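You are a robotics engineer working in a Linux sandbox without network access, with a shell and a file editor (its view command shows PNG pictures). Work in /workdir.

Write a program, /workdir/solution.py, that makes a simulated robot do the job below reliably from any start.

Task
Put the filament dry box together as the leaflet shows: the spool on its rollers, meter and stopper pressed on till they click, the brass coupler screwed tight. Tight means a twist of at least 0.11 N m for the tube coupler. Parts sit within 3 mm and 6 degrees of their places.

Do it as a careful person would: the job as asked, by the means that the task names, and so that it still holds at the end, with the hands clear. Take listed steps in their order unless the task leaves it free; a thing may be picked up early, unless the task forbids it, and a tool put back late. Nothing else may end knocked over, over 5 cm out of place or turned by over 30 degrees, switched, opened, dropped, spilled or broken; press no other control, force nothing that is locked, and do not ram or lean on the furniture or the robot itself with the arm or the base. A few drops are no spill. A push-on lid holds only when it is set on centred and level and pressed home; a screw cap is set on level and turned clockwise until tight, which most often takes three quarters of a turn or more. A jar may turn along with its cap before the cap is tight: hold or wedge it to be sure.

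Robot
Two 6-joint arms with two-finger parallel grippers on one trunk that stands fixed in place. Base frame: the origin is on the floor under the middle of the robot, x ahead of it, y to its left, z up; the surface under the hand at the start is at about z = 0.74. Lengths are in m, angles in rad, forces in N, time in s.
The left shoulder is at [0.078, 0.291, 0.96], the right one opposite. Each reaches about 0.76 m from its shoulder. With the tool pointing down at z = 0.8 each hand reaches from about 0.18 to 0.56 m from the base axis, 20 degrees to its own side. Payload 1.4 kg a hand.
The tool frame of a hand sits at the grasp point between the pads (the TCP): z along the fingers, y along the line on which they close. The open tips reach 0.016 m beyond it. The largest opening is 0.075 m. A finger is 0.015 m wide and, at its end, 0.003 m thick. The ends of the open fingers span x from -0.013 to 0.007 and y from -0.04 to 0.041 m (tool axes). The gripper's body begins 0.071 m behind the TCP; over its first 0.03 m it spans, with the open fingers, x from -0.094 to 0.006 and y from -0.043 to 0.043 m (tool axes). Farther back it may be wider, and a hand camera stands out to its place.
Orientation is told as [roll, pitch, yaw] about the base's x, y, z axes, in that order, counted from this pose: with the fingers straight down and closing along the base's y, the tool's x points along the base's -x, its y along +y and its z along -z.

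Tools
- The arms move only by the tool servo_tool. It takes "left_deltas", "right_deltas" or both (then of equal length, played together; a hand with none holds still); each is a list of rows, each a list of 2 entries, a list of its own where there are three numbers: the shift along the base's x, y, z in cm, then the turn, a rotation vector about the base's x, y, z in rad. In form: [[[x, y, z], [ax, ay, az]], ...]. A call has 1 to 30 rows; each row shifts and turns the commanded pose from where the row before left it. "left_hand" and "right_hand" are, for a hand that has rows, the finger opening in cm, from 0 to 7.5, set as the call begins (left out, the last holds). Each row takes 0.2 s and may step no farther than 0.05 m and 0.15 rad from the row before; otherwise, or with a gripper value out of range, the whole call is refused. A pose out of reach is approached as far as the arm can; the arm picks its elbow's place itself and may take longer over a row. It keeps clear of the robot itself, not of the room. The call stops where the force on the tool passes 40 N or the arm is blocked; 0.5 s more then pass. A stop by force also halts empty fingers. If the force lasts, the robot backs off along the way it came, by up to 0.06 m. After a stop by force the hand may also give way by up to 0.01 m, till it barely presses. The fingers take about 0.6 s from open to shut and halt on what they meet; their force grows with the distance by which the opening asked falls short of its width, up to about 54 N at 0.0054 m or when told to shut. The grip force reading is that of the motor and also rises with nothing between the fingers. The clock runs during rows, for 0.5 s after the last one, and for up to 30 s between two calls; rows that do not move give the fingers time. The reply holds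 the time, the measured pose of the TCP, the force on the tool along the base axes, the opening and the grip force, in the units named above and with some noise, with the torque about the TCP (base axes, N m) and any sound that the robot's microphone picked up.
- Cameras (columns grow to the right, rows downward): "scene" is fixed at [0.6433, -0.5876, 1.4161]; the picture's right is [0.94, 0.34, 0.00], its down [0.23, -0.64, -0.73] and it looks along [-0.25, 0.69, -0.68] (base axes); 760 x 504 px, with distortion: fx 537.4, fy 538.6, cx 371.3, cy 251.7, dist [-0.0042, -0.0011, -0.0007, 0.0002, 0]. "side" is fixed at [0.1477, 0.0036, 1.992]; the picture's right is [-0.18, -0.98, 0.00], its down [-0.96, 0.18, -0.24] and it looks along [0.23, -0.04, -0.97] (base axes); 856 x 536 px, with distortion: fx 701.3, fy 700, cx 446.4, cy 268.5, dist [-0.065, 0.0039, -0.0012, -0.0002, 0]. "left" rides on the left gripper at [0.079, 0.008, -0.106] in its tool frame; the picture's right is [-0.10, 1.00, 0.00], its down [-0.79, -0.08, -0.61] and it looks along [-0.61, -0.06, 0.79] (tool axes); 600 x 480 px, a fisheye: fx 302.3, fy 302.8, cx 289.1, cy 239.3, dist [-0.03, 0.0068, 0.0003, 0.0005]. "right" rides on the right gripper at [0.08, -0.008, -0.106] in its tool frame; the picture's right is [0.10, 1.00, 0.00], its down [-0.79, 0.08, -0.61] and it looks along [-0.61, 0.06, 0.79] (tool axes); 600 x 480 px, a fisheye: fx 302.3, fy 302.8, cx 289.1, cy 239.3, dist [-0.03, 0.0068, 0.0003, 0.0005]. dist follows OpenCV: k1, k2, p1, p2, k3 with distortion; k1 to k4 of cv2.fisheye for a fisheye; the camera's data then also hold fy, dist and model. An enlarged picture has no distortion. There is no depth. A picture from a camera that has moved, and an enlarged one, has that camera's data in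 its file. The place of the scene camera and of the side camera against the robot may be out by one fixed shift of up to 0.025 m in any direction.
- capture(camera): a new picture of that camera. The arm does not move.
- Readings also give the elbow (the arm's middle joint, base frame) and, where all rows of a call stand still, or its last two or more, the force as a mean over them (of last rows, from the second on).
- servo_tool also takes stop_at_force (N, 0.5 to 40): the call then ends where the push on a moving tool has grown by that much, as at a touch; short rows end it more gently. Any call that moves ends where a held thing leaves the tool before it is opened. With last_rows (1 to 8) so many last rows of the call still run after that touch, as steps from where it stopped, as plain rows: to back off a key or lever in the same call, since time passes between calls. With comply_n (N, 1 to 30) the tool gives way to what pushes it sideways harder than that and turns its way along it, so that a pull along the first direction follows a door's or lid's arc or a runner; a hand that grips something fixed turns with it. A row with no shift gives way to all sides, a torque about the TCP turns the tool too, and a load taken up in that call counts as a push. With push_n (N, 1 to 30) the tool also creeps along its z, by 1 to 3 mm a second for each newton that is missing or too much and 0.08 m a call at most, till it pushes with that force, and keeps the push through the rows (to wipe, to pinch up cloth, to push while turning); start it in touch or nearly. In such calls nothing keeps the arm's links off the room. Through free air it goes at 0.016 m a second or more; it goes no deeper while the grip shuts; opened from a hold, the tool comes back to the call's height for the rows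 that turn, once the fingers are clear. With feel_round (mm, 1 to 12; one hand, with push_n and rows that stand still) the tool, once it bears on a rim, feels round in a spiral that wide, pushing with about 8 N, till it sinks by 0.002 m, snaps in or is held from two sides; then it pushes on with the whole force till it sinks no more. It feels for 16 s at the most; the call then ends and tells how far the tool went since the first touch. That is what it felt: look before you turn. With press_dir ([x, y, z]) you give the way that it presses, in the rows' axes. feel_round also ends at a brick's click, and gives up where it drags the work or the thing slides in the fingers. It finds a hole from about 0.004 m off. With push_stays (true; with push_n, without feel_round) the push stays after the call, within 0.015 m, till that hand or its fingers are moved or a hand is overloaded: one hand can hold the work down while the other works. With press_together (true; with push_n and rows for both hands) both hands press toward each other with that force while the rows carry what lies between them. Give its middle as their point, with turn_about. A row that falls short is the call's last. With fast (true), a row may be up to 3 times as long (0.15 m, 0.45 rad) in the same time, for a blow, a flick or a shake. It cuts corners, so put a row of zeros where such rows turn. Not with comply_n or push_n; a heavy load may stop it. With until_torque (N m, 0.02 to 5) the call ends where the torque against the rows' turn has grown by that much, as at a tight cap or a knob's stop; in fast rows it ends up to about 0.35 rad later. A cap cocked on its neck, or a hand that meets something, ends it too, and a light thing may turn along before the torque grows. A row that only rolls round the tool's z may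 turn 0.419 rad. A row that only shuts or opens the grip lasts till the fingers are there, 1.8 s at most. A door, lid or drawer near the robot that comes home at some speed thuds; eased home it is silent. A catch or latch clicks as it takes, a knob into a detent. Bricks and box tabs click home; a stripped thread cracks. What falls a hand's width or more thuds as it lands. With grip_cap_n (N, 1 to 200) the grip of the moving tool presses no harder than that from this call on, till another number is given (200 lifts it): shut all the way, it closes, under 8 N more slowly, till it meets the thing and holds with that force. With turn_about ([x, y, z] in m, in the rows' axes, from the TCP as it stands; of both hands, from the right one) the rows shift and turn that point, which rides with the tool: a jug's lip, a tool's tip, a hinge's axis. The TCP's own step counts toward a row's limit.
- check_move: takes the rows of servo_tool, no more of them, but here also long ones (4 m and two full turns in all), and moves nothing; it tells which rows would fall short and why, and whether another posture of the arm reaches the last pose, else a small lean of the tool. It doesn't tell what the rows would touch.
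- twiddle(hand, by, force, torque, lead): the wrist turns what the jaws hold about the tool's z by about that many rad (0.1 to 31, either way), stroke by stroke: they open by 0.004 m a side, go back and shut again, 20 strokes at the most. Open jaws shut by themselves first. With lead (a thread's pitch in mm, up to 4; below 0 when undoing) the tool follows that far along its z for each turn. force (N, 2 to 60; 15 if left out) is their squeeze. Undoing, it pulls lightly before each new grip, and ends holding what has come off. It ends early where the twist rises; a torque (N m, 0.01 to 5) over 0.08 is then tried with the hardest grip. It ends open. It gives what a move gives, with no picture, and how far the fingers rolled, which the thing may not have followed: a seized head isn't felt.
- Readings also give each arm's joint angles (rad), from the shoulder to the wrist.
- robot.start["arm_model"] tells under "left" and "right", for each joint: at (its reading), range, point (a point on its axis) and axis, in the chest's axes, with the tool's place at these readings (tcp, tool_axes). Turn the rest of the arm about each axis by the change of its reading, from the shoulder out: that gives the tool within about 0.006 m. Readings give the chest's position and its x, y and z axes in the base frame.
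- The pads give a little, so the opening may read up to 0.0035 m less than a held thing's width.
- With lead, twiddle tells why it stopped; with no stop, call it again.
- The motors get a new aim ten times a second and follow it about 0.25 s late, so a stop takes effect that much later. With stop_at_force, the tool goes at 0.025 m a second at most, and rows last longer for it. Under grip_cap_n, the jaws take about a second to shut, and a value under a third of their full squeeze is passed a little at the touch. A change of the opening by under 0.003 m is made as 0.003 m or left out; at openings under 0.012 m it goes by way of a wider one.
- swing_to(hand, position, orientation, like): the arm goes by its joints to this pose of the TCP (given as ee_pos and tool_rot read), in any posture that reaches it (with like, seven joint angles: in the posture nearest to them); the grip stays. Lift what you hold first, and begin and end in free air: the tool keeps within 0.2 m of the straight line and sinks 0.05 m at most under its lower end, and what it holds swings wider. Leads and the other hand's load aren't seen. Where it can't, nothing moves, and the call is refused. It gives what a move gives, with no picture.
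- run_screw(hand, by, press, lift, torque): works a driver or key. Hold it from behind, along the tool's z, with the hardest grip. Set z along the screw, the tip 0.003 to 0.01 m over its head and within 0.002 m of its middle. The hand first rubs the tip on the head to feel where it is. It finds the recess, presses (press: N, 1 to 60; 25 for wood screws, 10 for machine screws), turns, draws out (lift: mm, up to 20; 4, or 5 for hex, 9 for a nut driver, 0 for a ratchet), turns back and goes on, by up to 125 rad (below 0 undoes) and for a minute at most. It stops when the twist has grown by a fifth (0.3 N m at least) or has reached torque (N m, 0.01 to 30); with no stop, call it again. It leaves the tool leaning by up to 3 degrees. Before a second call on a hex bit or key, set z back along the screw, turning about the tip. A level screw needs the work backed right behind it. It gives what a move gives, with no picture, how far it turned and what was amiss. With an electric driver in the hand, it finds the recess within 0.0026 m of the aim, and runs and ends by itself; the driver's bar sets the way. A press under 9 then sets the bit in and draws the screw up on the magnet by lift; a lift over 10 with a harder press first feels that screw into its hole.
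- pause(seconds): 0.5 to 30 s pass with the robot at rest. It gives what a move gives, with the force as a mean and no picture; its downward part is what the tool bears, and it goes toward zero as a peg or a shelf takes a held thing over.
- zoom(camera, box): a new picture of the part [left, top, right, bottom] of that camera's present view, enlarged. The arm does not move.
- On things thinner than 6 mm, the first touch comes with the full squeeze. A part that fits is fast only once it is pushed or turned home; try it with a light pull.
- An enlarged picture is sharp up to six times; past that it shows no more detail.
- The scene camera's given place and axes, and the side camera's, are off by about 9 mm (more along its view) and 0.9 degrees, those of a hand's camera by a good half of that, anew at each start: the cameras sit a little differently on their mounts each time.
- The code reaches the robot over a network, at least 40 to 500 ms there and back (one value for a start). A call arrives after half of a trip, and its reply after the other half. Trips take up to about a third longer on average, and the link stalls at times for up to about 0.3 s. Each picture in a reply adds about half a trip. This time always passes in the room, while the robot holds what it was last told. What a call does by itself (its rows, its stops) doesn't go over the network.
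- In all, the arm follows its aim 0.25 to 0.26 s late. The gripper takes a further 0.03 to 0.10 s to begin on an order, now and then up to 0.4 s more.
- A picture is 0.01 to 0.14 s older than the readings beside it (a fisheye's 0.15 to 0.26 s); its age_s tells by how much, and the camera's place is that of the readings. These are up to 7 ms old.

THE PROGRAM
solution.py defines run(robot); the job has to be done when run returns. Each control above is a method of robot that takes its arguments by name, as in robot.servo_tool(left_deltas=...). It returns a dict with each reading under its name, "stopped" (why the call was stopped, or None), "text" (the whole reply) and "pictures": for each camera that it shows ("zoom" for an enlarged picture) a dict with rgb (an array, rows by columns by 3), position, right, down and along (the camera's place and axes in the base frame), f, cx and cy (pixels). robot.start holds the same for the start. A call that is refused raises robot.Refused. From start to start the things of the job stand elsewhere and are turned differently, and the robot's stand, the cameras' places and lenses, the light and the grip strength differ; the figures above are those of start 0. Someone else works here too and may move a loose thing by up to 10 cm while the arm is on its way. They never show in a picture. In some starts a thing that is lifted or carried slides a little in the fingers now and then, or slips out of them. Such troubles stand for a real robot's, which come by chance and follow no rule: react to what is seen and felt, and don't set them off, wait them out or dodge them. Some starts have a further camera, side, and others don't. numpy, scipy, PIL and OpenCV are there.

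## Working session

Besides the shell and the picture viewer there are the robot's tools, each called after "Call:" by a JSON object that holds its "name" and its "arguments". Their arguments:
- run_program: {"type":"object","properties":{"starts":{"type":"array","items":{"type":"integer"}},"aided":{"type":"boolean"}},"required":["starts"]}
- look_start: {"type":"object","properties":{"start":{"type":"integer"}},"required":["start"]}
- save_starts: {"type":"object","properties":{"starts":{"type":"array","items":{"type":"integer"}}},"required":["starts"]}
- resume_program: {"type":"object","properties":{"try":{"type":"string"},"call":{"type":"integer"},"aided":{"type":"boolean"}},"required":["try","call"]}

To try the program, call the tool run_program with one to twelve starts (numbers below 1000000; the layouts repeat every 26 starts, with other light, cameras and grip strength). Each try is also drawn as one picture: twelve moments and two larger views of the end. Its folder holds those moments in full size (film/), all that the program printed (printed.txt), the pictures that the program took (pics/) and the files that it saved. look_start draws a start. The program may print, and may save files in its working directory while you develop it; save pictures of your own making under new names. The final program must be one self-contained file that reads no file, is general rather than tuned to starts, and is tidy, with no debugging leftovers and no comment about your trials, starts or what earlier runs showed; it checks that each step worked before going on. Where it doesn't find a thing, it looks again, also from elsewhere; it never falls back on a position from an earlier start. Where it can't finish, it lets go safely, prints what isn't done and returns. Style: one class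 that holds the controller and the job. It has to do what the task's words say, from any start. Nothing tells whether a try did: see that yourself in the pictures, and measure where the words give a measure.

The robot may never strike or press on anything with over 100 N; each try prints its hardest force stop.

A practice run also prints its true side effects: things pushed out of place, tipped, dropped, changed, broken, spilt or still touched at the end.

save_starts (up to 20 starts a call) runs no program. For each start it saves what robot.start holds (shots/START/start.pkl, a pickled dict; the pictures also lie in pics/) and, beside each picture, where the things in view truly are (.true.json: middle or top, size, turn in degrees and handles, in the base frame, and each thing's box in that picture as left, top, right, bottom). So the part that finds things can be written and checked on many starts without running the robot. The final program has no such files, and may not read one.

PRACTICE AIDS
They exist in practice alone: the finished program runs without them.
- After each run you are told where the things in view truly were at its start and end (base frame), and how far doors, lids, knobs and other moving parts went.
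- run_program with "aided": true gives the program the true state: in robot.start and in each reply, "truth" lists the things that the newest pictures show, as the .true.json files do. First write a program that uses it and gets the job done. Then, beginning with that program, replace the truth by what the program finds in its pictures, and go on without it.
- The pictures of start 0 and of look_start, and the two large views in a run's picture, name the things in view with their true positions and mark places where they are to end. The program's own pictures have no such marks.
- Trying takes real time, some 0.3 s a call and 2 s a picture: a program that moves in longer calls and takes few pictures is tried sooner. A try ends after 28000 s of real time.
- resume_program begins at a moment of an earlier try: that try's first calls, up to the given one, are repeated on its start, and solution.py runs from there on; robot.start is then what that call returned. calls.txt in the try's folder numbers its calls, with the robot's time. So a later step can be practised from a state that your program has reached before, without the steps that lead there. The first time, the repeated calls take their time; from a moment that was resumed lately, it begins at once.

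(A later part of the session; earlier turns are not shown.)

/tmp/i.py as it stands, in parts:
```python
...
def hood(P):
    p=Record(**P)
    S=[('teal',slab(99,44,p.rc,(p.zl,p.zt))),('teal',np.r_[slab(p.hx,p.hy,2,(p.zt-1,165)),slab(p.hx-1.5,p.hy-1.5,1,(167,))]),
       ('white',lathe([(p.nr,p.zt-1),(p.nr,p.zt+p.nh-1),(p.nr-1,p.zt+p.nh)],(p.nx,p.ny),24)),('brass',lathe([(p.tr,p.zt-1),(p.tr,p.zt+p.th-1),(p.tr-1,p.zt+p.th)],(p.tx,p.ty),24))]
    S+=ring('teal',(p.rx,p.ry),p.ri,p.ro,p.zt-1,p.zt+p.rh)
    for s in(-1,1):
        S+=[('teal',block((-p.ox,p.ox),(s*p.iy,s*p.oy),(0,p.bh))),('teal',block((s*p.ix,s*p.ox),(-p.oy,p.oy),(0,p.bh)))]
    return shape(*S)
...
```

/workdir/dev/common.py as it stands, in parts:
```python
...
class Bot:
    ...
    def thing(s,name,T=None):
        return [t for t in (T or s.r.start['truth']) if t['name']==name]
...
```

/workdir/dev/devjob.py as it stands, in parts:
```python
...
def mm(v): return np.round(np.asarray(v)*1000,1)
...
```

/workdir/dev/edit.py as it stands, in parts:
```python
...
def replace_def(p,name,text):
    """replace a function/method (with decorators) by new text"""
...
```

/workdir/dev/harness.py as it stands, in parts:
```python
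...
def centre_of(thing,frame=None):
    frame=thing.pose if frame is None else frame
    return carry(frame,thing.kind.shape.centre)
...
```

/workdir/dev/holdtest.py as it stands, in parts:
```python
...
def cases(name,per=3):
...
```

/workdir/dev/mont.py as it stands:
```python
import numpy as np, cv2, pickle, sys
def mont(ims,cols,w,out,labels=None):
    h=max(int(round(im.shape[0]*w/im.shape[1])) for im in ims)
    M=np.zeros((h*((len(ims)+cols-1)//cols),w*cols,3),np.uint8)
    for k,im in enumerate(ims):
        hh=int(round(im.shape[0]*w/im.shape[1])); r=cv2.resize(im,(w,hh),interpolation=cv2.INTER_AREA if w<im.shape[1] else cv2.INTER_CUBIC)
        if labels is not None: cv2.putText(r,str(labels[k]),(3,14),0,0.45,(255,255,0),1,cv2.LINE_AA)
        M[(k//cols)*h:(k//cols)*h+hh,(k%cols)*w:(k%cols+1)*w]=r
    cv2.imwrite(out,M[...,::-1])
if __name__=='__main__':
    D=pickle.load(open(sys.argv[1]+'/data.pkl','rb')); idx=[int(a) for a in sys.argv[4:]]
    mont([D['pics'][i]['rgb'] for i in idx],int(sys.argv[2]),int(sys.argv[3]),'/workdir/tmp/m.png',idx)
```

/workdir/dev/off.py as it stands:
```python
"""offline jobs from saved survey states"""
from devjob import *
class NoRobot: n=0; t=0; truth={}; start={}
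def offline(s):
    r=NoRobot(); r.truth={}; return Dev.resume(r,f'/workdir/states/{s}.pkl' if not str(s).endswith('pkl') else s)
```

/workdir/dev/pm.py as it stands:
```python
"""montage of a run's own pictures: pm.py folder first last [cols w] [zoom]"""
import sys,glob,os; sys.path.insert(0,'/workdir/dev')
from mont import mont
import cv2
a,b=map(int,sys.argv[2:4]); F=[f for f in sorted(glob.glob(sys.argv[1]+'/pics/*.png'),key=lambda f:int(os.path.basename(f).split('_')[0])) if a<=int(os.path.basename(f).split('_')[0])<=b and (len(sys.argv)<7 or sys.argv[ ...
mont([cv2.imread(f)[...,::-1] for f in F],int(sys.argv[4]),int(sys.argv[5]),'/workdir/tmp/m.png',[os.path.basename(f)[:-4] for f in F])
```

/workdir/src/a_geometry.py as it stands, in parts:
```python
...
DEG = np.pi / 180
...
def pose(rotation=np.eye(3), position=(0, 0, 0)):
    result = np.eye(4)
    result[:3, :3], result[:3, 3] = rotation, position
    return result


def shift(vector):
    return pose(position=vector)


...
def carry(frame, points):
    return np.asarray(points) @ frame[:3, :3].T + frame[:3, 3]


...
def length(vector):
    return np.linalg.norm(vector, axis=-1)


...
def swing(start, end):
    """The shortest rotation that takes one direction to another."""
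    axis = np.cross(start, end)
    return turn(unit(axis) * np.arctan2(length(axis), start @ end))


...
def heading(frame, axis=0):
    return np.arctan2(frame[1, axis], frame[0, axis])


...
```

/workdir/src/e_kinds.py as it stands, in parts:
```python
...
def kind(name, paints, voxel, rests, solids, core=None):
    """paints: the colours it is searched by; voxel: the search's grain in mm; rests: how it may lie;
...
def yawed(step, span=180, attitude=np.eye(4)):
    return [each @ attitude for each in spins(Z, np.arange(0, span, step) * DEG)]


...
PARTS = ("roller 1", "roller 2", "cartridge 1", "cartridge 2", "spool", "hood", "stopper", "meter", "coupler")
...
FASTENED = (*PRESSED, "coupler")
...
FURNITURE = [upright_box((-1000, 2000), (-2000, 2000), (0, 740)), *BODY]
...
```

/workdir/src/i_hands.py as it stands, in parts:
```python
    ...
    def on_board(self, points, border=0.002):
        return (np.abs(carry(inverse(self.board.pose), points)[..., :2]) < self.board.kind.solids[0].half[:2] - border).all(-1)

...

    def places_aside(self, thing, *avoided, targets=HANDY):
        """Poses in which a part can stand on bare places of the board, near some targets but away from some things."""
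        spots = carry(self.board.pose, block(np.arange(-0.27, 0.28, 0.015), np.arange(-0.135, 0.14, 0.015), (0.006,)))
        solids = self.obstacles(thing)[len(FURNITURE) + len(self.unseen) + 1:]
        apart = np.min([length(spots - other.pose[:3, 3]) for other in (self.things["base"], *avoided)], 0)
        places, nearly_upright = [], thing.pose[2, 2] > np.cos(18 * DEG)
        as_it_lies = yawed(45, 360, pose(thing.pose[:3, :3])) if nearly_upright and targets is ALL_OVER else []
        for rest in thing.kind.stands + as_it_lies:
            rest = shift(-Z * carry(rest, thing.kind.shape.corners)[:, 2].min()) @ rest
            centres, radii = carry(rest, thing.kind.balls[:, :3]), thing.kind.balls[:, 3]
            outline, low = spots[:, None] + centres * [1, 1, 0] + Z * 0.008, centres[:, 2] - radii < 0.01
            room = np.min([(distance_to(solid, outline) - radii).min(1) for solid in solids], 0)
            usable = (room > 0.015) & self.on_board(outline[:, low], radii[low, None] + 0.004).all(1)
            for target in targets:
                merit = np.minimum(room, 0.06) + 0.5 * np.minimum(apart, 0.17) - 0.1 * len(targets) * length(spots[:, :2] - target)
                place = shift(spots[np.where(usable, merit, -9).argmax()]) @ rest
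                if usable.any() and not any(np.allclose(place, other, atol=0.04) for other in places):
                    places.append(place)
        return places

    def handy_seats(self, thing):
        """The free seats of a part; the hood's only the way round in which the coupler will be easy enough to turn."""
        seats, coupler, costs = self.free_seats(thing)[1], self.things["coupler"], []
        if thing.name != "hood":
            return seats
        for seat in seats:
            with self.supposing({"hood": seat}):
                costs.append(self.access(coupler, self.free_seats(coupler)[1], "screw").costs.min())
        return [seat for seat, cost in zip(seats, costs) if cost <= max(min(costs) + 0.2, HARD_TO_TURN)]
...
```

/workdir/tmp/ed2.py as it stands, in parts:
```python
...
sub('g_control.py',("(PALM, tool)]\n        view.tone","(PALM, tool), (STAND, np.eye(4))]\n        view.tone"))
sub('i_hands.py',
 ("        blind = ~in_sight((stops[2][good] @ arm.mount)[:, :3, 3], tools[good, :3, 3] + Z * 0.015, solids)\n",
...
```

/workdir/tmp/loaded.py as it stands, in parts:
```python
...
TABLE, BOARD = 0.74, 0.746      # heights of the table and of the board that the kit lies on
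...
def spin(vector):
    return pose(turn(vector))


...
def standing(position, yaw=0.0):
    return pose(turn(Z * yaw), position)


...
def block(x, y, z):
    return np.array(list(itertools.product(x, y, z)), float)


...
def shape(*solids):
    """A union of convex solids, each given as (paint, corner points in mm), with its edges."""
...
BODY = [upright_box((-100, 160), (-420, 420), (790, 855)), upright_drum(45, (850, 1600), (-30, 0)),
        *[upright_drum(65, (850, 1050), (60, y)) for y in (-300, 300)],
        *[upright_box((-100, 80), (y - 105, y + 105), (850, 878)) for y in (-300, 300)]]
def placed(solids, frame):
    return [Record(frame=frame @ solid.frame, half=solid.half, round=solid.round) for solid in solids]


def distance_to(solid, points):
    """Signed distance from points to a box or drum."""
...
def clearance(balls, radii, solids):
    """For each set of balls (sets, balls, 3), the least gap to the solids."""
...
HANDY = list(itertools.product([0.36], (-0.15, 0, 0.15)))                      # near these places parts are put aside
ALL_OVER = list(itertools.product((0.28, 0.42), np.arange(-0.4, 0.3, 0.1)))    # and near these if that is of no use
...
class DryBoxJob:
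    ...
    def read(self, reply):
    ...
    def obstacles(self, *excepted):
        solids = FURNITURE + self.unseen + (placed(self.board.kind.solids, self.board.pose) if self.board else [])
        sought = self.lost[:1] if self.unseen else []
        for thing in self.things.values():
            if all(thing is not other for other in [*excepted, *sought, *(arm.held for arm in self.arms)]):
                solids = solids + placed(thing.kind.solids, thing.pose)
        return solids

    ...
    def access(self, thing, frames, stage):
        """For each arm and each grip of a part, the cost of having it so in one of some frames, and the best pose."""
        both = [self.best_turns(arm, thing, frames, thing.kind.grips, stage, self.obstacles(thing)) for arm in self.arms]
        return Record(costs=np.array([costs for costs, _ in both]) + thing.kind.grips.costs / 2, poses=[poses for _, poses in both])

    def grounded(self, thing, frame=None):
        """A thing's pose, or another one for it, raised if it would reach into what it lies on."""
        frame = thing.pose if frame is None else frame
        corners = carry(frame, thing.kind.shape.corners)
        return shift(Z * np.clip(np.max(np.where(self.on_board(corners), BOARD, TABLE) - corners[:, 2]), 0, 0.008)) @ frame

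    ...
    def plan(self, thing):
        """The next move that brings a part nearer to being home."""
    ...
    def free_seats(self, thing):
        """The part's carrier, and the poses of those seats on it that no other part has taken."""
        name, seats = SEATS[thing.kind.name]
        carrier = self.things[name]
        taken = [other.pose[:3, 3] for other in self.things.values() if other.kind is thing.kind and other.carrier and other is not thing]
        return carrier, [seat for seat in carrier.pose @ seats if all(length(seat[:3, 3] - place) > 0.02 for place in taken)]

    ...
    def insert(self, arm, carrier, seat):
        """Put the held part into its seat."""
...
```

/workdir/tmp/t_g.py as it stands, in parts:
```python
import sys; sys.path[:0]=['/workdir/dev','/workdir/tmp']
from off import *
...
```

```bash
cd /workdir; cat dev/edit.py | head -30; cat dev/devjob.py; cat src/d_arms.py | sed -n 95,218p
```

```text
def sub(p,*pairs):
    p='/workdir/src/'+p if '/' not in p else p
    s=open(p).read()
    for a,b in pairs:
        assert s.count(a)==1,(p,a,s.count(a)); s=s.replace(a,b)
    open(p,'w').write(s)
def replace_def(p,name,text):
    """replace a function/method (with decorators) by new text"""
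    import re
    p='/workdir/src/'+p if '/' not in p else p
    L=open(p).read().split('\n'); i=[k for k,l in enumerate(L) if re.match(r'\s*def '+name+r'\(',l)]; assert len(i)==1,(name,i); i=i[0]
    ind=len(L[i])-len(L[i].lstrip()); j=i+1
    while j<len(L) and (not L[j].strip() or len(L[j])-len(L[j].lstrip())>ind): j+=1
    while not L[j-1].strip(): j-=1
    while L[i-1].strip().startswith('@'): i-=1
    new=text.strip('\n').split('\n') if text.strip() else []
    if not new and i>0 and not L[i-1].strip(): i-=1
    open(p,'w').write('\n'.join(L[:i]+new+L[j:]))
"""logging subclass + checkpoints"""
from harness import *
import harness, io
class P(pickle.Pickler):
    def persistent_id(s,o):
        if isinstance(o,Record) and 'voxel' in vars(o): return o.name
class U(pickle.Unpickler):
    def persistent_load(s,p): return KINDS[p]
def mm(v): return np.round(np.asarray(v)*1000,1)
_fit=harness.fit; LAST=[None]
def fit_logged(*a,**k):
    LAST[0]=_fit(*a,**k); return LAST[0]
harness.fit=fit_logged
_cand=harness.candidates
def cand_logged(kind,views,area,levels,things,*a):
    t0=time.process_time(); r=_cand(kind,views,area,levels,things,*a)
    print('    cand',kind.name,len(levels),'levels',f'{time.process_time()-t0:.0f}s',[(round(c.support*100),round(c.score*100),mm(c.pose[:3,3]).round().astype(int).tolist()) for c in r[:3]]); return r
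harness.candidates=cand_logged
class Dev(DryBoxJob):
    verbose=1
    def log(s,*a): print(f'[{s.robot.n} {s.robot.t:.0f}s]',*a)
    def save(s,tag):
        d={k:v for k,v in vars(s).items() if k not in('robot','reply','heard','_v','_press')}
        for v in s.views: v.blurs={}
        if tag!='survey': d['views']=[]
        d['_n']=s.robot.n; d['_truth']=s.robot.truth
        P(open(f'state_{tag}.pkl','wb')).dump(d); s.log('checkpoint',tag)
    @classmethod
    def resume(cls,tap,path):
        s=cls.__new__(cls); d=U(open(path,'rb')).load(); tap.n=d.pop('_n'); tap.truth={**d.pop('_truth'),**tap.truth}
        vars(s).update(d); s.robot=tap; s.heard=''; s.reply=tap.start
        for t in s.things.values(): t.fast=getattr(t,'fast',False); t.turned=getattr(t,'turned',0.)
        for a in s.arms: a.mishaps=getattr(a,'mishaps',[]); a.adrift=getattr(a,'adrift',False)
        return s
    def shot(s,tag,view,items):
        cv2.imwrite(f'o_{s.robot.n:04d}_{tag}.jpg',overlay(view,items)[...,::-1])
    def refit(s,thing,view,*a,**k):
        p=thing.pose; r=super().refit(thing,view,*a,**k); f=LAST[0]
        s.log('  refit',thing.name,f'sup {f.support:.2f} seen {f.seen:.2f} moved',mm(between(p,f.pose)))
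        s.shot(thing.name.replace(' ',''),view,[(thing.kind.shape,f.pose)]); return r
    def best_fit(s,*a):
        LAST[0]=r=super().best_fit(*a); return r
    def sight_fingers(s,arm,views):
        r=super().sight_fingers(arm,views); s.log('  fingers',arm.name,f'{r:.2f}',mm(between(arm.reported_mount,arm.mount))); return r
    def orient(s,thing,views):
        p=thing.pose; super().orient(thing,views); a=length(between(p,thing.pose)[3:])/DEG
        if a>1: s.log('  ORIENT',thing.name,f'by {a:.0f} now {np.arccos(np.clip(thing.pose[2,2],-1,1))/DEG:.0f}',[t['tilt'] for t in s.robot.truth.get(thing.name,[])])
    def judge(s,arm,thing):
        r=super().judge(arm,thing); m=s.misfit(thing); s.log('  judge',thing.name,r,mm(m[:2]),f'{m[2]/DEG:.1f}deg',thing.fast,f'{thing.turned:.2f}',s.truth_rel(thing.kind.name)); return r
    def best_poke(s,thing):
        r=super().best_poke(thing); s.log('PRESS',thing.name,r.arm.name,f'cost {r.cost:.2f} tilt {np.arccos(-r.poke[2,2])/DEG:.0f}'); return r
    def entered(s,thing):
        r=super().entered(thing); m=s.misfit(thing); s.log('  entered',r,mm(m[:2]),f'{m[2]/DEG:.1f}deg',s.truth_rel(thing.kind.name)); return r
    def inspect(s,parts):
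        s.log('INSPECT',[p.name for p in parts]); return super().inspect(parts)
    def close_up(s,*a):
        s._v=super().close_up(*a); return s._v
    def check_hold(s,arm):
        g=arm.grasp; super().check_hold(arm); f=LAST[0]
        s.log('  hold',f'open {arm.opening*1000:.1f} sup {f.support:.2f} seen {f.seen:.2f} moved',mm(between(g,arm.grasp)))
        s.shot('hold',s._v,[(arm.held.kind.shape,f.pose)])
    def off(s,arm,frame): return mm(arm.held.pose[:3,3]-frame[:3,3])
    def dip(s,arm,carrier,seat):
        super().dip(arm,carrier,seat); s.log('  dip: off',s.off(arm,carrier.pose@seat),'rim',mm(arm.held.kind.rim))
    def bear_down(s,arm):
        s._press=(true_tool(arm),TIPS)
        try: return super().bear_down(arm)
        finally: s._press=None
    _press=None
    def send(s,arm,*a,**k):
        r=super().send(arm,*a,**k)
        if s._press:
            T,p=s._press; N=true_tool(arm); s.log('   press',mm(carry(N,p)-carry(T,p)),mm(between(T,N)[3:]),'F',arm.force,'T',mm(arm.torque),'lead',mm(arm.command-arm.joints).round())
        return r
    def drive(s,arm,*a,**k):
        p=true_tool(arm); r=super().drive(arm,*a,**k)
        if sys._getframe(1).f_code.co_name=='screw': s.log('  stroke',len(a[0]),mm(between(p,true_tool(arm))),'F',arm.force,'T',mm(arm.torque),s.tr())
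        return r
    def tr(s):
        T=s.robot.truth; return [(T[n][0]['yaw'],T[n][0]['centre'][2]) for n in('coupler','hood') if n in T]
    def install(s,thing):
        if is_home(thing) and not s.lost: return
        super().install(thing); s.log('PLACED',thing.name,s.truth_rel(thing.kind.name))
    def settle(s,arm,goal,point=PAD,*a,**k):
        n=s.robot.n; fl=k.get('fall',a[2] if len(a)>2 else Z)
        def e():
            d=carry(goal,point)-carry(true_tool(arm),point); d[:2]-=fl[:2]/fl[2]*d[2]; return mm(np.r_[d,between(true_tool(arm),goal)[3:]])
        e0=e()
        r=super().settle(arm,goal,point,*a,**k); s.log('  settle',e0[:3],'->',e(),s.robot.n-n,'steps'); return r
    def find(s,thing):
        s.log('FIND',thing.name,mm(thing.pose[:3,3])); super().find(thing); s.log('  found',mm(centre_of(thing)),'z-axis',thing.pose[:3,2].round(2).tolist(),[(t['centre'],t['tilt']) for t in s.robot.truth.get(thing.kind.name,[])])
    def grasp(s,plan):
        thing=plan.thing; t=thing.pose@plan.grip; s.log('TAKE',thing.name,plan.arm.name,f'cost {plan.cost:.2f} width {plan.width*1000:.0f} tilt {np.arccos(-t[2,2])/DEG:.0f} to {plan.carrier.name}'); super().grasp(plan)
    def lower(s,arm,frame,*a):
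        n=s.robot.n; super().lower(arm,frame,*a); s.log('  lower: off',s.off(arm,frame),'F',arm.force,s.robot.n-n,'steps')
    def read(s,reply):
        super().read(reply); s.watch()
        t=reply.get('text','')
        if reply.get('stopped') or 'heard' in t or 'out of reach' in t: s.log('  !!',[l.replace('; the commanded pose is now the measured one','.') for l in t.split('\n') if not l.startswith(('left_','right_','chest','t:','left joints','right joints'))])
    def watch(s):
        old=getattr(s,'_seen',None) or {}; s._seen={k:[np.array(t['centre']) for t in v] for k,v in s.robot.truth.items()}
        busy=[a.held.kind.name for a in s.arms if a.held is not None]; last=getattr(s,'_busy',{}); last.update({b:s.robot.n for b in busy}); s._busy=last
        for k,v in s._seen.items():
            if k in s.things and s.things[k].carrier is not None and k!='hood' or k+' 1' in s.things and s.things[k+' 2'].carrier is not None: continue
            for p in v:
                if k in old and len(old[k])==len(v) and s.robot.n-last.get(k,-9)>1 and min(length(p-o) for o in old[k])>0.006: s.log('  MOVED',k,'to',mm(p),'from',[mm(o).tolist() for o in old[k]])
    def truth_rel(s,name):
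        T=s.robot.truth; b=T['base'][0]; B=standing(np.array(b['centre'])-[0,0,.0145],b['yaw']*DEG)
        return [(mm(carry(inverse(B),t['centre'])).tolist(),t['yaw']-b['yaw'],t['tilt']) for t in T.get(name,[])]
def start(robot,state=None):
    sys.stdout=open('log.txt','w',buffering=1)
    tap=Tap(robot); return Dev.resume(tap,state) if state else Dev(tap)
    """Errors of the arms, and the pose of a landmark, that best explain how the hand cameras saw it."""
    size = len(ERROR_SPREAD)
    state = np.concatenate([arm.errors for arm in arms] + [np.zeros(6)])
    level = between(landmark, standing([*landmark[:2, 3], BOARD], heading(landmark)))
    expected = np.r_[np.zeros(size * len(arms)), level]
    spread = np.concatenate([ERROR_SPREAD] * len(arms) + [[1, 1, 0.003, 0.012, 0.012, 1]])

    def gaps(values):
        place, result = nudged(landmark, values[-6:]), np.zeros((len(sightings), 6))
        for k, arm in enumerate(arms):
            own = [i for i, s in enumerate(sightings) if s.arm is arm]
            if own:
                tools = true_frames(arm, np.array([sightings[i].joints for i in own]), values[k * size:(k + 1) * size])[-1]
                seen = tools @ arm.mount @ np.array([sightings[i].from_camera for i in own])
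                result[own] = np.c_[seen[:, :3, 3] - place[:3, 3], turn_of(seen @ inverse(place))]
        return result / np.repeat([0.0009, 0.004], 3)

    for _ in range(4):
        now = gaps(state)
        weight = np.repeat(1 / (1 + (now ** 2).sum(1) / (4 * np.median((now ** 2).sum(1)) + 12)), 6)
        slopes = np.stack([(gaps(state + 1e-6 * e) - now).ravel() for e in np.eye(len(state))], 1) / 1e-6
        state = state - np.linalg.solve(slopes.T @ (slopes * weight[:, None]) + np.diag(spread ** -2),
                                        slopes.T @ (now.ravel() * weight) + (state - expected) / spread ** 2)
    return [state[k * size:(k + 1) * size] for k in range(len(arms))], nudged(landmark, state[-6:])


# ---------------------------------------------------------------- clearance

FAR = 0.03              # clearances beyond this are not told apart
BODY_MARGIN = 0.009     # what the robot keeps between an arm and its body
FOREARM_BALLS = np.array([(-0.06, 0, 0.1), (-0.06, 0, 0.17), (-0.06, 0, 0.245)])
WRIST_BALLS = np.array([(0, 0, 0.04), (-0.06, 0, 0.074)])


def box(frame, half_sizes):
    return Record(frame=frame, half=np.array(half_sizes, float), round=False)


def drum(frame, radius, half_height):
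    return Record(frame=frame, half=np.array([radius, radius, half_height], float), round=True)


def upright_box(x, y, z):
    """A box from three (low, high) pairs in mm."""
    limits = np.array([x, y, z]) * MM
    return box(shift(limits.mean(1)), np.diff(limits)[:, 0] / 2)


def upright_drum(radius, z, centre=(0, 0)):
    return drum(shift(np.array([*centre, np.mean(z)]) * MM), radius * MM, (z[1] - z[0]) / 2 * MM)


# The robot's stand, its mast, and the feet of the arms with their plates.
BODY = [upright_box((-100, 160), (-420, 420), (790, 855)), upright_drum(45, (850, 1600), (-30, 0)),
        *[upright_drum(65, (850, 1050), (60, y)) for y in (-300, 300)],
        *[upright_box((-100, 80), (y - 105, y + 105), (850, 878)) for y in (-300, 300)]]


def placed(solids, frame):
    return [Record(frame=frame @ solid.frame, half=solid.half, round=solid.round) for solid in solids]


def distance_to(solid, points):
    """Signed distance from points to a box or drum."""
    local = carry(inverse(solid.frame), points)
    if solid.round:
        beyond = np.stack([length(local[..., :2]), np.abs(local[..., 2])], -1) - solid.half[1:]
    else:
        beyond = np.abs(local) - solid.half
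    return length(np.maximum(beyond, 0)) + np.minimum(beyond.max(-1), 0)


def clearance(balls, radii, solids):
    """For each set of balls (sets, balls, 3), the least gap to the solids."""
    gaps = np.full(balls.shape[:2], FAR)
    x, y, z = (np.ascontiguousarray(balls[..., k]) for k in range(3))
    for solid in solids:
        centre, extent = solid.frame[:3, 3], np.abs(solid.frame[:3, :3]) @ solid.half + FAR
        near = np.nonzero((np.abs(z - centre[2]) < extent[2] + radii) & (np.abs(x - centre[0]) < extent[0] + radii)
                          & (np.abs(y - centre[1]) < extent[1] + radii))
        gaps[near] = np.minimum(gaps[near], distance_to(solid, balls[near]) - radii[near[1]])
    return gaps.min(1)


def in_sight(eyes, points, solids):
    """Whether the lines from eyes to points pass the solids' bounding boxes."""
    free = np.ones(np.broadcast(eyes, points).shape[:-1], bool)
    for solid in solids:
        start, end = carry(inverse(solid.frame), eyes), carry(inverse(solid.frame), points)
        planes = np.array([(side * solid.half - start) / (end - start + 1e-9) for side in (-1, 1)])
        free &= np.maximum(planes.min(0).max(-1), 0) > np.minimum(planes.max(0).min(-1), 1)
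    return free


def hand_balls(opening):
    """Balls (x, y, z, radius) in the tool frame that fill the hand; the farther from the tips, the more padded."""
    balls = [(90, 0, -132, 30)] + [(x, 0, -122, 14) for x in (0, 20, 40, 60)] + [(-44, 0, z, 38) for z in (-105, -135, -165)]
    balls += [(x, y, -76, 18) for x in (-84, -57, -31, -4) for y in (-40, -13, 13, 40)]
    for z, back, thickness, count in ((14.5, -5.5, 3, 3), (9, -10, 4, 4), (2, -17, 5, 4), (-6, -24, 7, 4), (-16, -34, 10, 4),
                                      (-28, -53, 15, 4), (-40, -78, 21, 5), (-55, -97, 29, 5)):
        radius = thickness / 2
        balls += [(x, side * (opening / 2 / MM + radius), z, radius + max(0, -z) / 20)
                  for x in np.linspace(back + radius, 6.5 - radius, count) for side in (-1, 1)]
    return np.array(balls) * MM


def arm_clearance(arm, joints, balls, solids):
    """Least gap between the solids and an arm whose tool carries the given balls, for a stack of joint angles.

    The robot keeps clear of its own body by its readings, so that has to be allowed for as well.
    """
    def gaps(errors, solids):
        frames = true_frames(arm, joints, errors)
        centres = np.concatenate([carry_each(frames[-1], balls[:, :3]), carry_each(frames[2], FOREARM_BALLS),
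                                  carry_each(frames[3], WRIST_BALLS)], 1)
        return clearance(centres, np.r_[balls[:, 3], [0.05] * 5], solids)

    return np.minimum(gaps(arm.errors, solids), gaps(0 * arm.errors, BODY) - BODY_MARGIN)


def strides(start, end, size):
    """Evenly spaced joint angles from just after start to end, no joint moving by more than size at a time."""
    count = max(1, int(np.ceil(np.abs(end - start).max() / size)))
    return start + (end - start) * (np.arange(1, count + 1) / count)[:, None]
```

```bash
cd /workdir; cat > tmp/e1.py <<'EOF'
import sys; sys.path.insert(0,'/workdir/dev')
from edit import *
replace_def('i_hands.py','places_aside','''
    def places_aside(self, thing, *avoided, targets=HANDY):
        """Poses in which a part can stand on bare places of the board, near some targets but away from some things.

        Where any place will do, it may also stay the way that it lies, and its ends may hang over the board's edge.
        """
        spots = carry(self.board.pose, block(np.arange(-0.27, 0.28, 0.015), np.arange(-0.135, 0.14, 0.015), (0.006,)))
        solids = self.obstacles(thing)[len(FURNITURE) + len(self.unseen) + 1:] + BODY
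        apart = np.min([length(spots - other.pose[:3, 3]) for other in (self.things["base"], *avoided)], 0)
        places, rests, face = [], thing.kind.stands, np.abs(thing.pose[2, :3]).argmax()
        if targets is ALL_OVER and abs(thing.pose[2, face]) > np.cos(25 * DEG):
            down = swing(thing.pose[:3, face] * np.sign(thing.pose[2, face]), Z) if face < 2 else np.eye(3)
            rests = rests + yawed(45, 360, pose(down @ thing.pose[:3, :3]))
        for rest in rests:
            middle = carry(rest, thing.kind.shape.centre)
            rest = shift(-np.r_[middle[:2], carry(rest, thing.kind.shape.corners)[:, 2].min()]) @ rest
            centres, radii = carry(rest, thing.kind.balls[:, :3]), thing.kind.balls[:, 3]
            outline, low = spots[:, None] + centres * [1, 1, 0] + Z * 0.008, centres[:, 2] - radii < 0.01
            low &= length(centres[:, :2]) < (0.04 if targets is ALL_OVER else 1)
            room = np.min([(distance_to(solid, outline + Z * 0.06 * (solid in BODY)) - radii).min(1) for solid in solids], 0)
            usable = (room > 0.015) & self.on_board(outline[:, low], radii[low, None] + 0.004).all(1)
            for target in targets:
                merit = np.minimum(room, 0.06) + 0.5 * np.minimum(apart, 0.17) - 0.1 * len(targets) * length(spots[:, :2] - target)
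                place = shift(spots[np.where(usable, merit, -9).argmax()]) @ rest
                if usable.any() and not any(np.allclose(place, other, atol=0.04) for other in places):
                    places.append(place)
        return places
''')
EOF
grep -n "class Record" -A8 src/a_geometry.py; grep -n "Record" src/a_geometry.py; grep -n "def swing" -A8 src/a_geometry.py; python3 - <<'EOF'
import sys; sys.path[:0]=['/workdir/dev','/workdir/tmp']
from off import *
for n in range(25):
    job=offline(n); b=job.board.pose
    print(n,'board',mm(b[:2,3]).round(),round(heading(b)/DEG),'base',mm(job.things['base'].pose[:2,3]).round(),'hood',mm(job.things['hood'].pose[:3,3]).round(),round(heading(job.things['hood'].pose)/DEG), job.on_board(job.things['hood'].pose[:3,3]))
EOF
```

```text
5:from types import SimpleNamespace as Record
83:def swing(start, end):
84-    """The shortest rotation that takes one direction to another."""
85-    axis = np.cross(start, end)
86-    return turn(unit(axis) * np.arctan2(length(axis), start @ end))
87-
88-
89-def ring(count):
90-    """Points on the unit circle, each far from those just before it."""
91-    angles = np.arange(count) * 2.4
0 board [453. -54.] -91 base [483. -54.] hood [478. 149. 747.] -1 True
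1 board [411.  14.] -88 base [441.  15.] hood [458. 212. 745.] -3 True
2 board [464.  -2.] -91 base [494.  -3.] hood [384. 251. 745.] 3 True
3 board [437.  10.] -89 base [496.  76.] hood [460. 215. 744.] 1 True
4 board [447.  14.] -88 base [476.  15.] hood [465. 220. 743.] 2 True
5 board [397.   6.] -87 base [452.  37.] hood [410. 238. 746.] -18 True
6 board [ 430. -154.] -90 base [ 460. -154.] hood [426.  68. 745.] 137 True
7 board [462.  50.] -87 base [492.  52.] hood [503. 236. 746.] 179 True
8 board [356. -40.] -88 base [387. -38.] hood [352. 204. 745.] -175 True
9 board [511.   7.] -89 base [564.  48.] hood [517. 230. 744.] -9 True
10 board [410. -58.] -91 base [487. -71.] hood [436. 148. 746.] -1 True
11 board [452.  17.] -91 base [527.  11.] hood [486. 216. 731.] -2 True
12 board [ 404. -147.] -91 base [ 379. -158.] hood [432.  58. 743.] -1 True
13 board [402.  56.] -89 base [428.  84.] hood [422. 259. 745.] 1 True
14 board [352.   4.] -89 base [413.  10.] hood [386. 240. 746.] 10 True
15 board [406.  -3.] -90 base [435.  -3.] hood [475. 204. 744.] -6 True
16 board [ 433. -106.] -89 base [ 463. -104.] hood [453. 101. 746.] 1 True
17 board [ 409. -184.] -89 base [ 440. -183.] hood [429.  20. 745.] 1 True
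18 board [351. -31.] -91 base [406.  31.] hood [378. 179. 746.] 0 True
19 board [364. -49.] -90 base [389. -12.] hood [389. 157. 746.] 0 True
20 board [ 438. -110.] -92 base [ 469. -111.] hood [503.  86. 745.] 2 True
21 board [ 402. -103.] -90 base [ 433. -103.] hood [428. 102. 745.] 0 True
22 board [ 387. -150.] -91 base [ 446. -118.] hood [429.  63. 745.] 56 True
23 board [354. -70.] -92 base [384. -70.] hood [411. 128. 742.] -164 True
24 board [454. -91.] -89 base [485. -90.] hood [511. 118. 744.] 161 True
```

View /workdir/start0/pics/000_side.png

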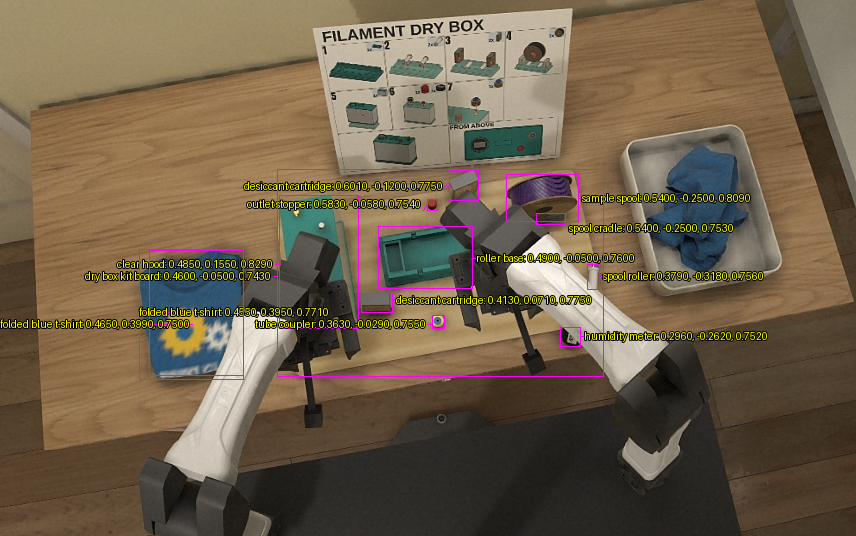

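```bash
cd /workdir; sed -i 's/outline + Z \* 0.06 \* (solid in BODY))/outline)/' tmp/e1.py; python3 tmp/e1.py; cat > tmp/t_cov.py <<'EOF'
import sys; sys.path[:0]=['/workdir/dev','/workdir/tmp']
from off import *
rng=np.random.default_rng(int(sys.argv[1])); res=[]; cases=[]
for n in range(int(sys.argv[1]),25,2):
    job=offline(n); job.lost=[]; hood=job.things['hood']
    for name in PARTS[:5]:
        t=job.things[name]; c,s=job.free_seats(t); t.pose=s[0]; t.carrier=c
    P0=hood.pose; k=0; B0=job.things['base'].pose
    big=[s for t in job.things.values() if t.name not in('hood',*FASTENED) for s in placed(t.kind.solids,t.pose)]+[placed(job.board.kind.solids,job.board.pose)[-1]]
    for _ in range(400):
        u=rng.uniform(0,.7); c=P0[:3,3]*(1-u)+B0[:3,3]*u; c[2]=BOARD
        sg=rng.choice([-1,1]); F=standing(c+np.r_[rng.normal(size=2)*.04,0],heading(P0)+rng.normal()*(.3+u))@shift(-Y*sg*.044)@spin(X*sg*np.pi/2)@shift(Y*sg*.044)
        B=hood.kind.balls
        if clearance(carry(F,B[:,:3])[None],B[:,3],big)[0]<0: continue
        hood.pose=F; t0=time.time(); tk=job.access(hood,[job.grounded(hood)],'take').costs.min()
        try: p=job.plan(hood); r=f'{p.thing.name} {p.arm.name} {p.cost:.1f} {p.carrier.name} w{p.width*1000:.0f}'
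        except Trouble: r='NONE'; job.lost=[]
        cases.append((n,F,r))
        print(n,mm(centre_of(hood)[:2]-B0[:2,3]).round(),'z',F[:2,2].round(1),f'take {tk:.1f}',r,f'{time.time()-t0:.0f}s',flush=True); res.append((np.isfinite(tk),r!='NONE')); k+=1
        if k==2: break
print(np.mean(res,0),len(res)); pickle.dump(cases,open(f'tmp/cases{sys.argv[1]}.pkl','wb'))
EOF
export OMP_NUM_THREADS=1; (timeout 560 python3 tmp/t_cov.py 0 > tmp/c0.txt 2>&1 &) ; timeout 560 python3 tmp/t_cov.py 1 > tmp/c1.txt 2>&1; sleep 5; cat tmp/c0.txt tmp/c1.txt
```

```text
0 [-117.  200.] z [-0.5  0.9] take 0.5 stopper right 2.2 board w17 2s
0 [-110.  151.] z [-0.5  0.9] take 0.5 stopper right 2.2 board w17 3s
2 [-150.   19.] z [-1.  -0.3] take inf NONE 2s
2 [-149.  202.] z [-0.8  0.5] take inf NONE 2s
4 [-187.  143.] z [-1.   0.2] take inf NONE 3s
4 [-17. 229.] z [0.1 1. ] take 0.5 hood left 3.9 base w44 4s
6 [-53. 245.] z [-0.  1.] take 0.5 meter right 1.1 board w41 3s
6 [ 10. 224.] z [0.4 0.9] take 0.5 meter right 1.1 board w41 3s
8 [-148.   70.] z [-1.  -0.3] take 1.8 NONE 19s
8 [-141.  120.] z [-0.9  0.4] take inf NONE 9s
10 [-28. 250.] z [0. 1.] take 0.5 hood left 4.4 board w44 9s
10 [-76. 244.] z [-0.  1.] take 0.5 hood left 4.4 board w44 9s
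12 [ 85. 228.] z [0.4 0.9] take 0.5 hood left 4.3 board w44 4s
12 [142. 147.] z [0.9 0.4] take 2.0 hood left 10.0 board w2 18s
14 [-15. 160.] z [ 0.3 -1. ] take 1.8 hood left 7.8 board w2 16s
14 [ 54. 204.] z [0.1 1. ] take 0.5 meter left 1.2 board w41 7s
16 [-178.   32.] z [-1.  -0.2] take inf meter right 0.7 board w41 3s
16 [ 49. 204.] z [0.3 1. ] take 0.7 meter right 0.7 board w41 3s
18 [-202.  150.] z [-1.   0.1] take 1.8 NONE 27s
18 [-17. 147.] z [0.1 1. ] take 0.5 hood left 1.9 base w44 2s
20 [-91. 176.] z [-0.7  0.7] take 0.5 hood left 4.7 board w44 20s
20 [ -7. 215.] z [-0.3  0.9] take 0.5 stopper right 3.5 board w15 22s
22 [-175.  149.] z [-0.9  0.4] take inf NONE 3s
22 [-148.  176.] z [-0.9  0.4] take inf NONE 3s
24 [ 60. 236.] z [0. 1.] take 0.6 meter right 1.9 board w41 3s
24 [ 64. 208.] z [0.4 0.9] take 2.4 meter right 1.9 board w41 3s
[0.7 0.7] 26
1 [ 21. 204.] z [0.1 1. ] take 0.5 hood left 4.0 base w44 4s
1 [-13. 216.] z [-0.4  0.9] take 0.5 hood left 4.0 base w44 4s
3 [  -6. -156.] z [ 0. -1.] take 0.5 hood right 4.6 board w44 5s
3 [  20. -140.] z [ 0. -1.] take 0.5 hood right 4.6 board w44 5s
5 [-185.  112.] z [-0.9 -0.4] take 1.8 NONE 25s
5 [ 64. 177.] z [0.5 0.9] take 1.1 hood left 11.8 base w44 3s
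7 [ -3. 234.] z [0.1 1. ] take 0.5 stopper right 1.3 board w17 2s
7 [-53. 191.] z [-0.5  0.9] take 0.5 stopper right 1.3 board w17 3s
9 [-194.   -9.] z [-0.9 -0.4] take 0.5 hood left 8.4 base w44 3s
9 [-166.  107.] z [-1.  -0.2] take inf NONE 2s
11 [-206.  -32.] z [-0.8 -0.6] take 1.8 hood left 9.5 board w2 12s
11 [ 44. 204.] z [0.5 0.9] take 1.8 hood left 10.5 board w2 10s
13 [-180.   31.] z [-1.  -0.3] take 1.8 NONE 27s
13 [-172.  154.] z [-1.   0.1] take 2.0 NONE 18s
15 [ 50. 187.] z [0.3 1. ] take 0.5 coupler left 3.3 board w22 23s
15 [ 10. 205.] z [-0.2  1. ] take 0.5 hood left 4.0 base w44 9s
17 [ 16. 210.] z [0.2 1. ] take 0.5 hood left 4.7 board w44 6s
17 [ 27. 200.] z [0.2 1. ] take 0.5 hood left 4.7 board w44 6s
19 [ 54. 198.] z [0.1 1. ] take 0.5 hood left 1.4 base w44 8s
19 [-121.  157.] z [-0.7  0.8] take inf NONE 8s
21 [-191.  174.] z [-1.   0.2] take inf NONE 4s
21 [ 64. 201.] z [0.6 0.8] take 1.8 NONE 13s
23 [-176.  131.] z [-1.   0.2] take inf stopper right 4.5 board w17 29s
23 [-72. 212.] z [-0.7  0.8] take inf stopper right 4.5 board w17 18s
[0.8 0.7] 24
```

```bash
cd /workdir; ls runs | tail -30; ls runs/038_start106 | head; cat runs/038_start106/printed.txt | tail; grep -l "left the tool" runs/*/calls.txt runs/*/log.txt 2>/dev/null; grep -n "slipped" runs/*/printed.txt runs/*/log.txt 2>/dev/null | cut -c1-150
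```

```text
034_start61
034_start63
035_start0
035_start4
035_start47
035_start55
036_start0
036_start4
036_start47
036_start55
037_start37
037_start43
037_start50
037_start54
037_start59
037_start66
037_start73
037_start81
038_start104
038_start105
038_start106
038_start107
038_start108
038_start109
038_start110
038_start111
038_start112
038_start113
038_start114
038_start115
calls.txt
film
film.png
pics
printed.txt
solution.py
Trying again: the hood can't be grasped as it seems to lie.
Trying again: the hood can't be grasped as it seems to lie.
Trying again: the hood can't be grasped as it seems to lie.
Trying again: the hood can't be grasped as it seems to lie.
Trying again: the hood can't be grasped as it seems to lie.
Trying again: the hood can't be grasped as it seems to lie.
Trying again: the hood can't be grasped as it seems to lie.
Trying again: the hood can't be grasped as it seems to lie.
Giving up: the hood could not be fitted.
Not done: hood, stopper, meter, coupler.
runs/013_start22/log.txt
runs/014_start22/log.txt
runs/022_start12/log.txt
runs/026_start7/log.txt
runs/028_start11/log.txt
runs/029_start19/log.txt
runs/029_start24/log.txt
runs/030_start19/log.txt
runs/030_start20/log.txt
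runs/030_start5/log.txt
runs/031_start46/log.txt
runs/032_start32/log.txt
runs/032_start49/log.txt
runs/034_start47/log.txt
runs/034_start55/log.txt
runs/033_start29/printed.txt:8:Trying again: the coupler slipped out of the fingers.
runs/033_start29/printed.txt:12:Trying again: the coupler slipped out of the fingers.
runs/038_start105/printed.txt:1:Trying again: the cartridge 2 slipped out of the fingers.
runs/038_start106/printed.txt:1:Trying again: the hood slipped out of the fingers.
runs/038_start108/printed.txt:1:Trying again: the cartridge 2 slipped out of the fingers.
runs/038_start111/printed.txt:1:Trying again: the coupler slipped out of the fingers.
runs/014_start22/log.txt:38:Trying again: the roller 2 slipped out of the fingers.
runs/021_start22/log.txt:10:Trying again: the coupler slipped out of the fingers.
runs/022_start12/log.txt:222:Trying again: the coupler slipped out of the fingers.
runs/022_start12/log.txt:283:Trying again: the coupler slipped out of the fingers.
runs/026_start7/log.txt:561:Trying again: the coupler slipped out of the fingers.
runs/026_start7/log.txt:620:Trying again: the coupler slipped out of the fingers.
runs/029_start19/log.txt:21:Trying again: the roller 1 slipped out of the fingers.
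runs/029_start19/log.txt:32:Trying again: the roller 1 slipped out of the fingers.
runs/029_start19/log.txt:88:Trying again: the cartridge 1 slipped out of the fingers.
runs/029_start19/log.txt:98:Trying again: the cartridge 1 slipped out of the fingers.
runs/029_start19/log.txt:623:Trying again: the stopper slipped out of the fingers.
runs/029_start24/log.txt:398:Trying again: the coupler slipped out of the fingers.
runs/030_start19/log.txt:86:Trying again: the cartridge 1 slipped out of the fingers.
runs/030_start20/log.txt:283:Trying again: the meter slipped out of the fingers.
runs/030_start5/log.txt:541:Trying again: the stopper slipped out of the fingers.
runs/031_start46/log.txt:120:Trying again: the stopper slipped out of the fingers.
runs/032_start32/log.txt:210:Trying again: the hood slipped out of the fingers.
runs/032_start32/log.txt:256:Trying again: the stopper slipped out of the fingers.
runs/032_start49/log.txt:248:Trying again: the stopper slipped out of the fingers.
runs/034_start47/log.txt:183:Trying again: the hood slipped out of the fingers.
runs/034_start55/log.txt:262:Trying again: the hood slipped out of the fingers.
```

```bash
cd /workdir; for f in 032_start32 034_start47 034_start55; do n=$(grep -n "hood slipped" runs/$f/log.txt | cut -d: -f1); echo == $f; sed -n "$((n-7)),$((n+8))p" runs/$f/log.txt | cut -c1-200; done; python3 - <<'EOF'
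import re
L=open('/workdir/runs/038_start106/calls.txt').read().split('\n')
print(len(L)); print(L[5][:200]); 
EOF
python3 dev/pm.py 2>&1 | tail -3
```

```text
== 032_start32
[307 730s] TAKE hood right cost 0.54 width 44 tilt 29 to base
[309 742s]   refit hood sup 0.50 seen 0.75 moved [  3.2   1.   -0.6   2.9 -10.4   1.3]
[312 748s]   settle [-1.2  0.5  4.1] -> [-0.2 -1.   1.9 -2.6 -6.3 -0.9] 2 steps
[314 751s]   refit hood sup 0.50 seen 0.71 moved [-0.9 -0.5 -0.4 -0.5  2.  -0. ]
[315 753s]   settle [-1.7 -0.4 -1.1] -> [-1.  -0.1 -0.7  4.6 -1.8  0.1] 1 steps
[318 758s]   hold open 43.8 sup 0.53 seen 0.72 moved [ 0.5  0.1 -0.2 -0.5  3.4  0.9]
[319 765s]   !! ['stopped in row 5 (right hand): the held thing left the tool.']
Trying again: the hood slipped out of the fingers.
[320 766s] FIND hood [432.8  85.3 904.3]
    cand hood 1 levels 3s [(39, 82, [446, 68, 746]), (28, 71, [446, 68, 745]), (11, 48, [490, 16, 744])]
[331 798s]   found [442.4  65.5 829. ] z-axis [-0.04, -0.03, 1.0] [([0.433, 0.065, 0.829], 0)]
[331 798s] TAKE hood right cost 0.50 width 44 tilt 28 to base
[335 820s]   refit hood sup 0.53 seen 0.76 moved [ -4.4  -4.9  -1.8 -30.4  40.1  -2.4]
[336 823s]   settle [0.1 0.8 1.5] -> [ 0.1  0.8  1.5 -0.2 -4.9 -1.8] 0 steps
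[338 825s]   refit hood sup 0.50 seen 0.72 moved [-0.4  0.1 -0.1 -0.6 -1.  -0.2]
[343 835s]   settle [-1.2 -0.6 -3.5] -> [-1.4 -1.7 -2.8 -3.  -1.9  6.5] 5 steps
== 034_start47
[239 544s] TAKE hood right cost 1.03 width 44 tilt 35 to base
[241 564s]   refit hood sup 0.48 seen 0.74 moved [ 0.3  1.6 -0.3  8.1 -2.1  5.4]
[242 568s]   settle [ 0.7  0.1 -0.2] -> [ 0.7  0.1 -0.2 -0.7 -4.4 -3.2] 0 steps
[244 570s]   refit hood sup 0.44 seen 0.72 moved [-0.7  0.4  0.   2.8  2.3  0.5]
[249 588s]   settle [-2.4 -1.5 -3.1] -> [  2.9   2.3   1.3  26.1 -10.5  -4.1] 5 steps
[252 593s]   hold open 43.9 sup 0.45 seen 0.71 moved [ 0.2 -1.2  0.1  7.4  0.6 -1. ]
[253 601s]   !! ['heard: thud', 'stopped in row 8 (right hand): the held thing left the tool.']
Trying again: the hood slipped out of the fingers.
[254 603s] FIND hood [468.  146.3 909.9]
    cand hood 1 levels 3s [(7, 18, [421, 82, 744]), (7, 17, [458, 234, 745]), (4, 16, [419, 81, 737])]
    cand hood 4 levels 3s [(7, 18, [421, 82, 744]), (7, 17, [458, 234, 745]), (4, 16, [419, 81, 737])]
    cand hood 1 levels 2s [(4, 23, [525, 271, 742]), (4, 20, [473, 263, 738]), (4, 18, [477, 231, 740])]
    cand hood 6 levels 2s [(4, 23, [525, 271, 742]), (4, 20, [473, 263, 738]), (4, 18, [477, 231, 740])]
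    cand hood 1 levels 3s [(5, 26, [524, 270, 744]), (3, 24, [490, 269, 741]), (3, 23, [478, 223, 746])]
    cand hood 6 levels 4s [(5, 26, [524, 270, 744]), (3, 24, [490, 269, 741]), (3, 23, [478, 223, 746])]
Trying again: the hood was not found.
== 034_start55
[383 749s] TAKE hood left cost 1.42 width 44 tilt 45 to base
[386 762s]   refit hood sup 0.54 seen 0.40 moved [-5.8 -3.3  0.2  5.4  4.6  0.1]
[388 766s]   settle [ 0.7 -2.2  1.4] -> [ 0.1  0.5 -0.5  3.1 -6.5  2.2] 1 steps
[390 768s]   refit hood sup 0.64 seen 0.24 moved [-0.8  0.5 -0.7 -2.1 -1.6 -1. ]
[390 768s]   settle [-0.7  1.2 -0.1] -> [-0.7  1.2 -0.1  2.8 -6.3 -2.5] 0 steps
[393 772s]   hold open 45.0 sup 0.20 seen 0.22 moved [0. 0. 0. 0. 0. 0.]
[394 778s]   !! ['stopped in row 6 (left hand): the held thing left the tool.']
Trying again: the hood slipped out of the fingers.
[395 779s] FIND hood [439.  223.  886.2]
    cand hood 1 levels 2s [(6, 19, [478, 128, 754]), (5, 18, [512, 119, 733]), (5, 17, [408, 155, 746])]
    cand hood 6 levels 3s [(6, 19, [478, 128, 754]), (5, 18, [512, 119, 733]), (5, 17, [408, 155, 746])]
    cand hood 1 levels 3s [(6, 22, [611, -22, 742]), (5, 22, [573, 0, 747]), (4, 20, [585, 1, 740])]
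    cand hood 6 levels 3s [(6, 22, [611, -22, 742]), (5, 22, [573, 0, 747]), (4, 20, [585, 1, 740])]
    cand hood 1 levels 3s [(5, 23, [602, -58, 744]), (3, 22, [588, -6, 742]), (4, 21, [587, -68, 743])]
    cand hood 6 levels 4s [(5, 23, [602, -58, 744]), (3, 22, [588, -6, 742]), (4, 21, [587, -68, 743])]
Trying again: the hood was not found.
330
6 15.2 s servo_tool
    a,b=map(int,sys.argv[2:4]); F=[f for f in sorted(glob.glob(sys.argv[1]+'/pics/*.png'),key=lambda f:int(os.path.basename(f).split('_')[0])) if a<=int(os.path.basename(f).split('_')[0])<=b and (len(sys.argv)<7 or sys.argv[6] in f)]
    ^^^
ValueError: not enough values to unpack (expected 2, got 0)
```

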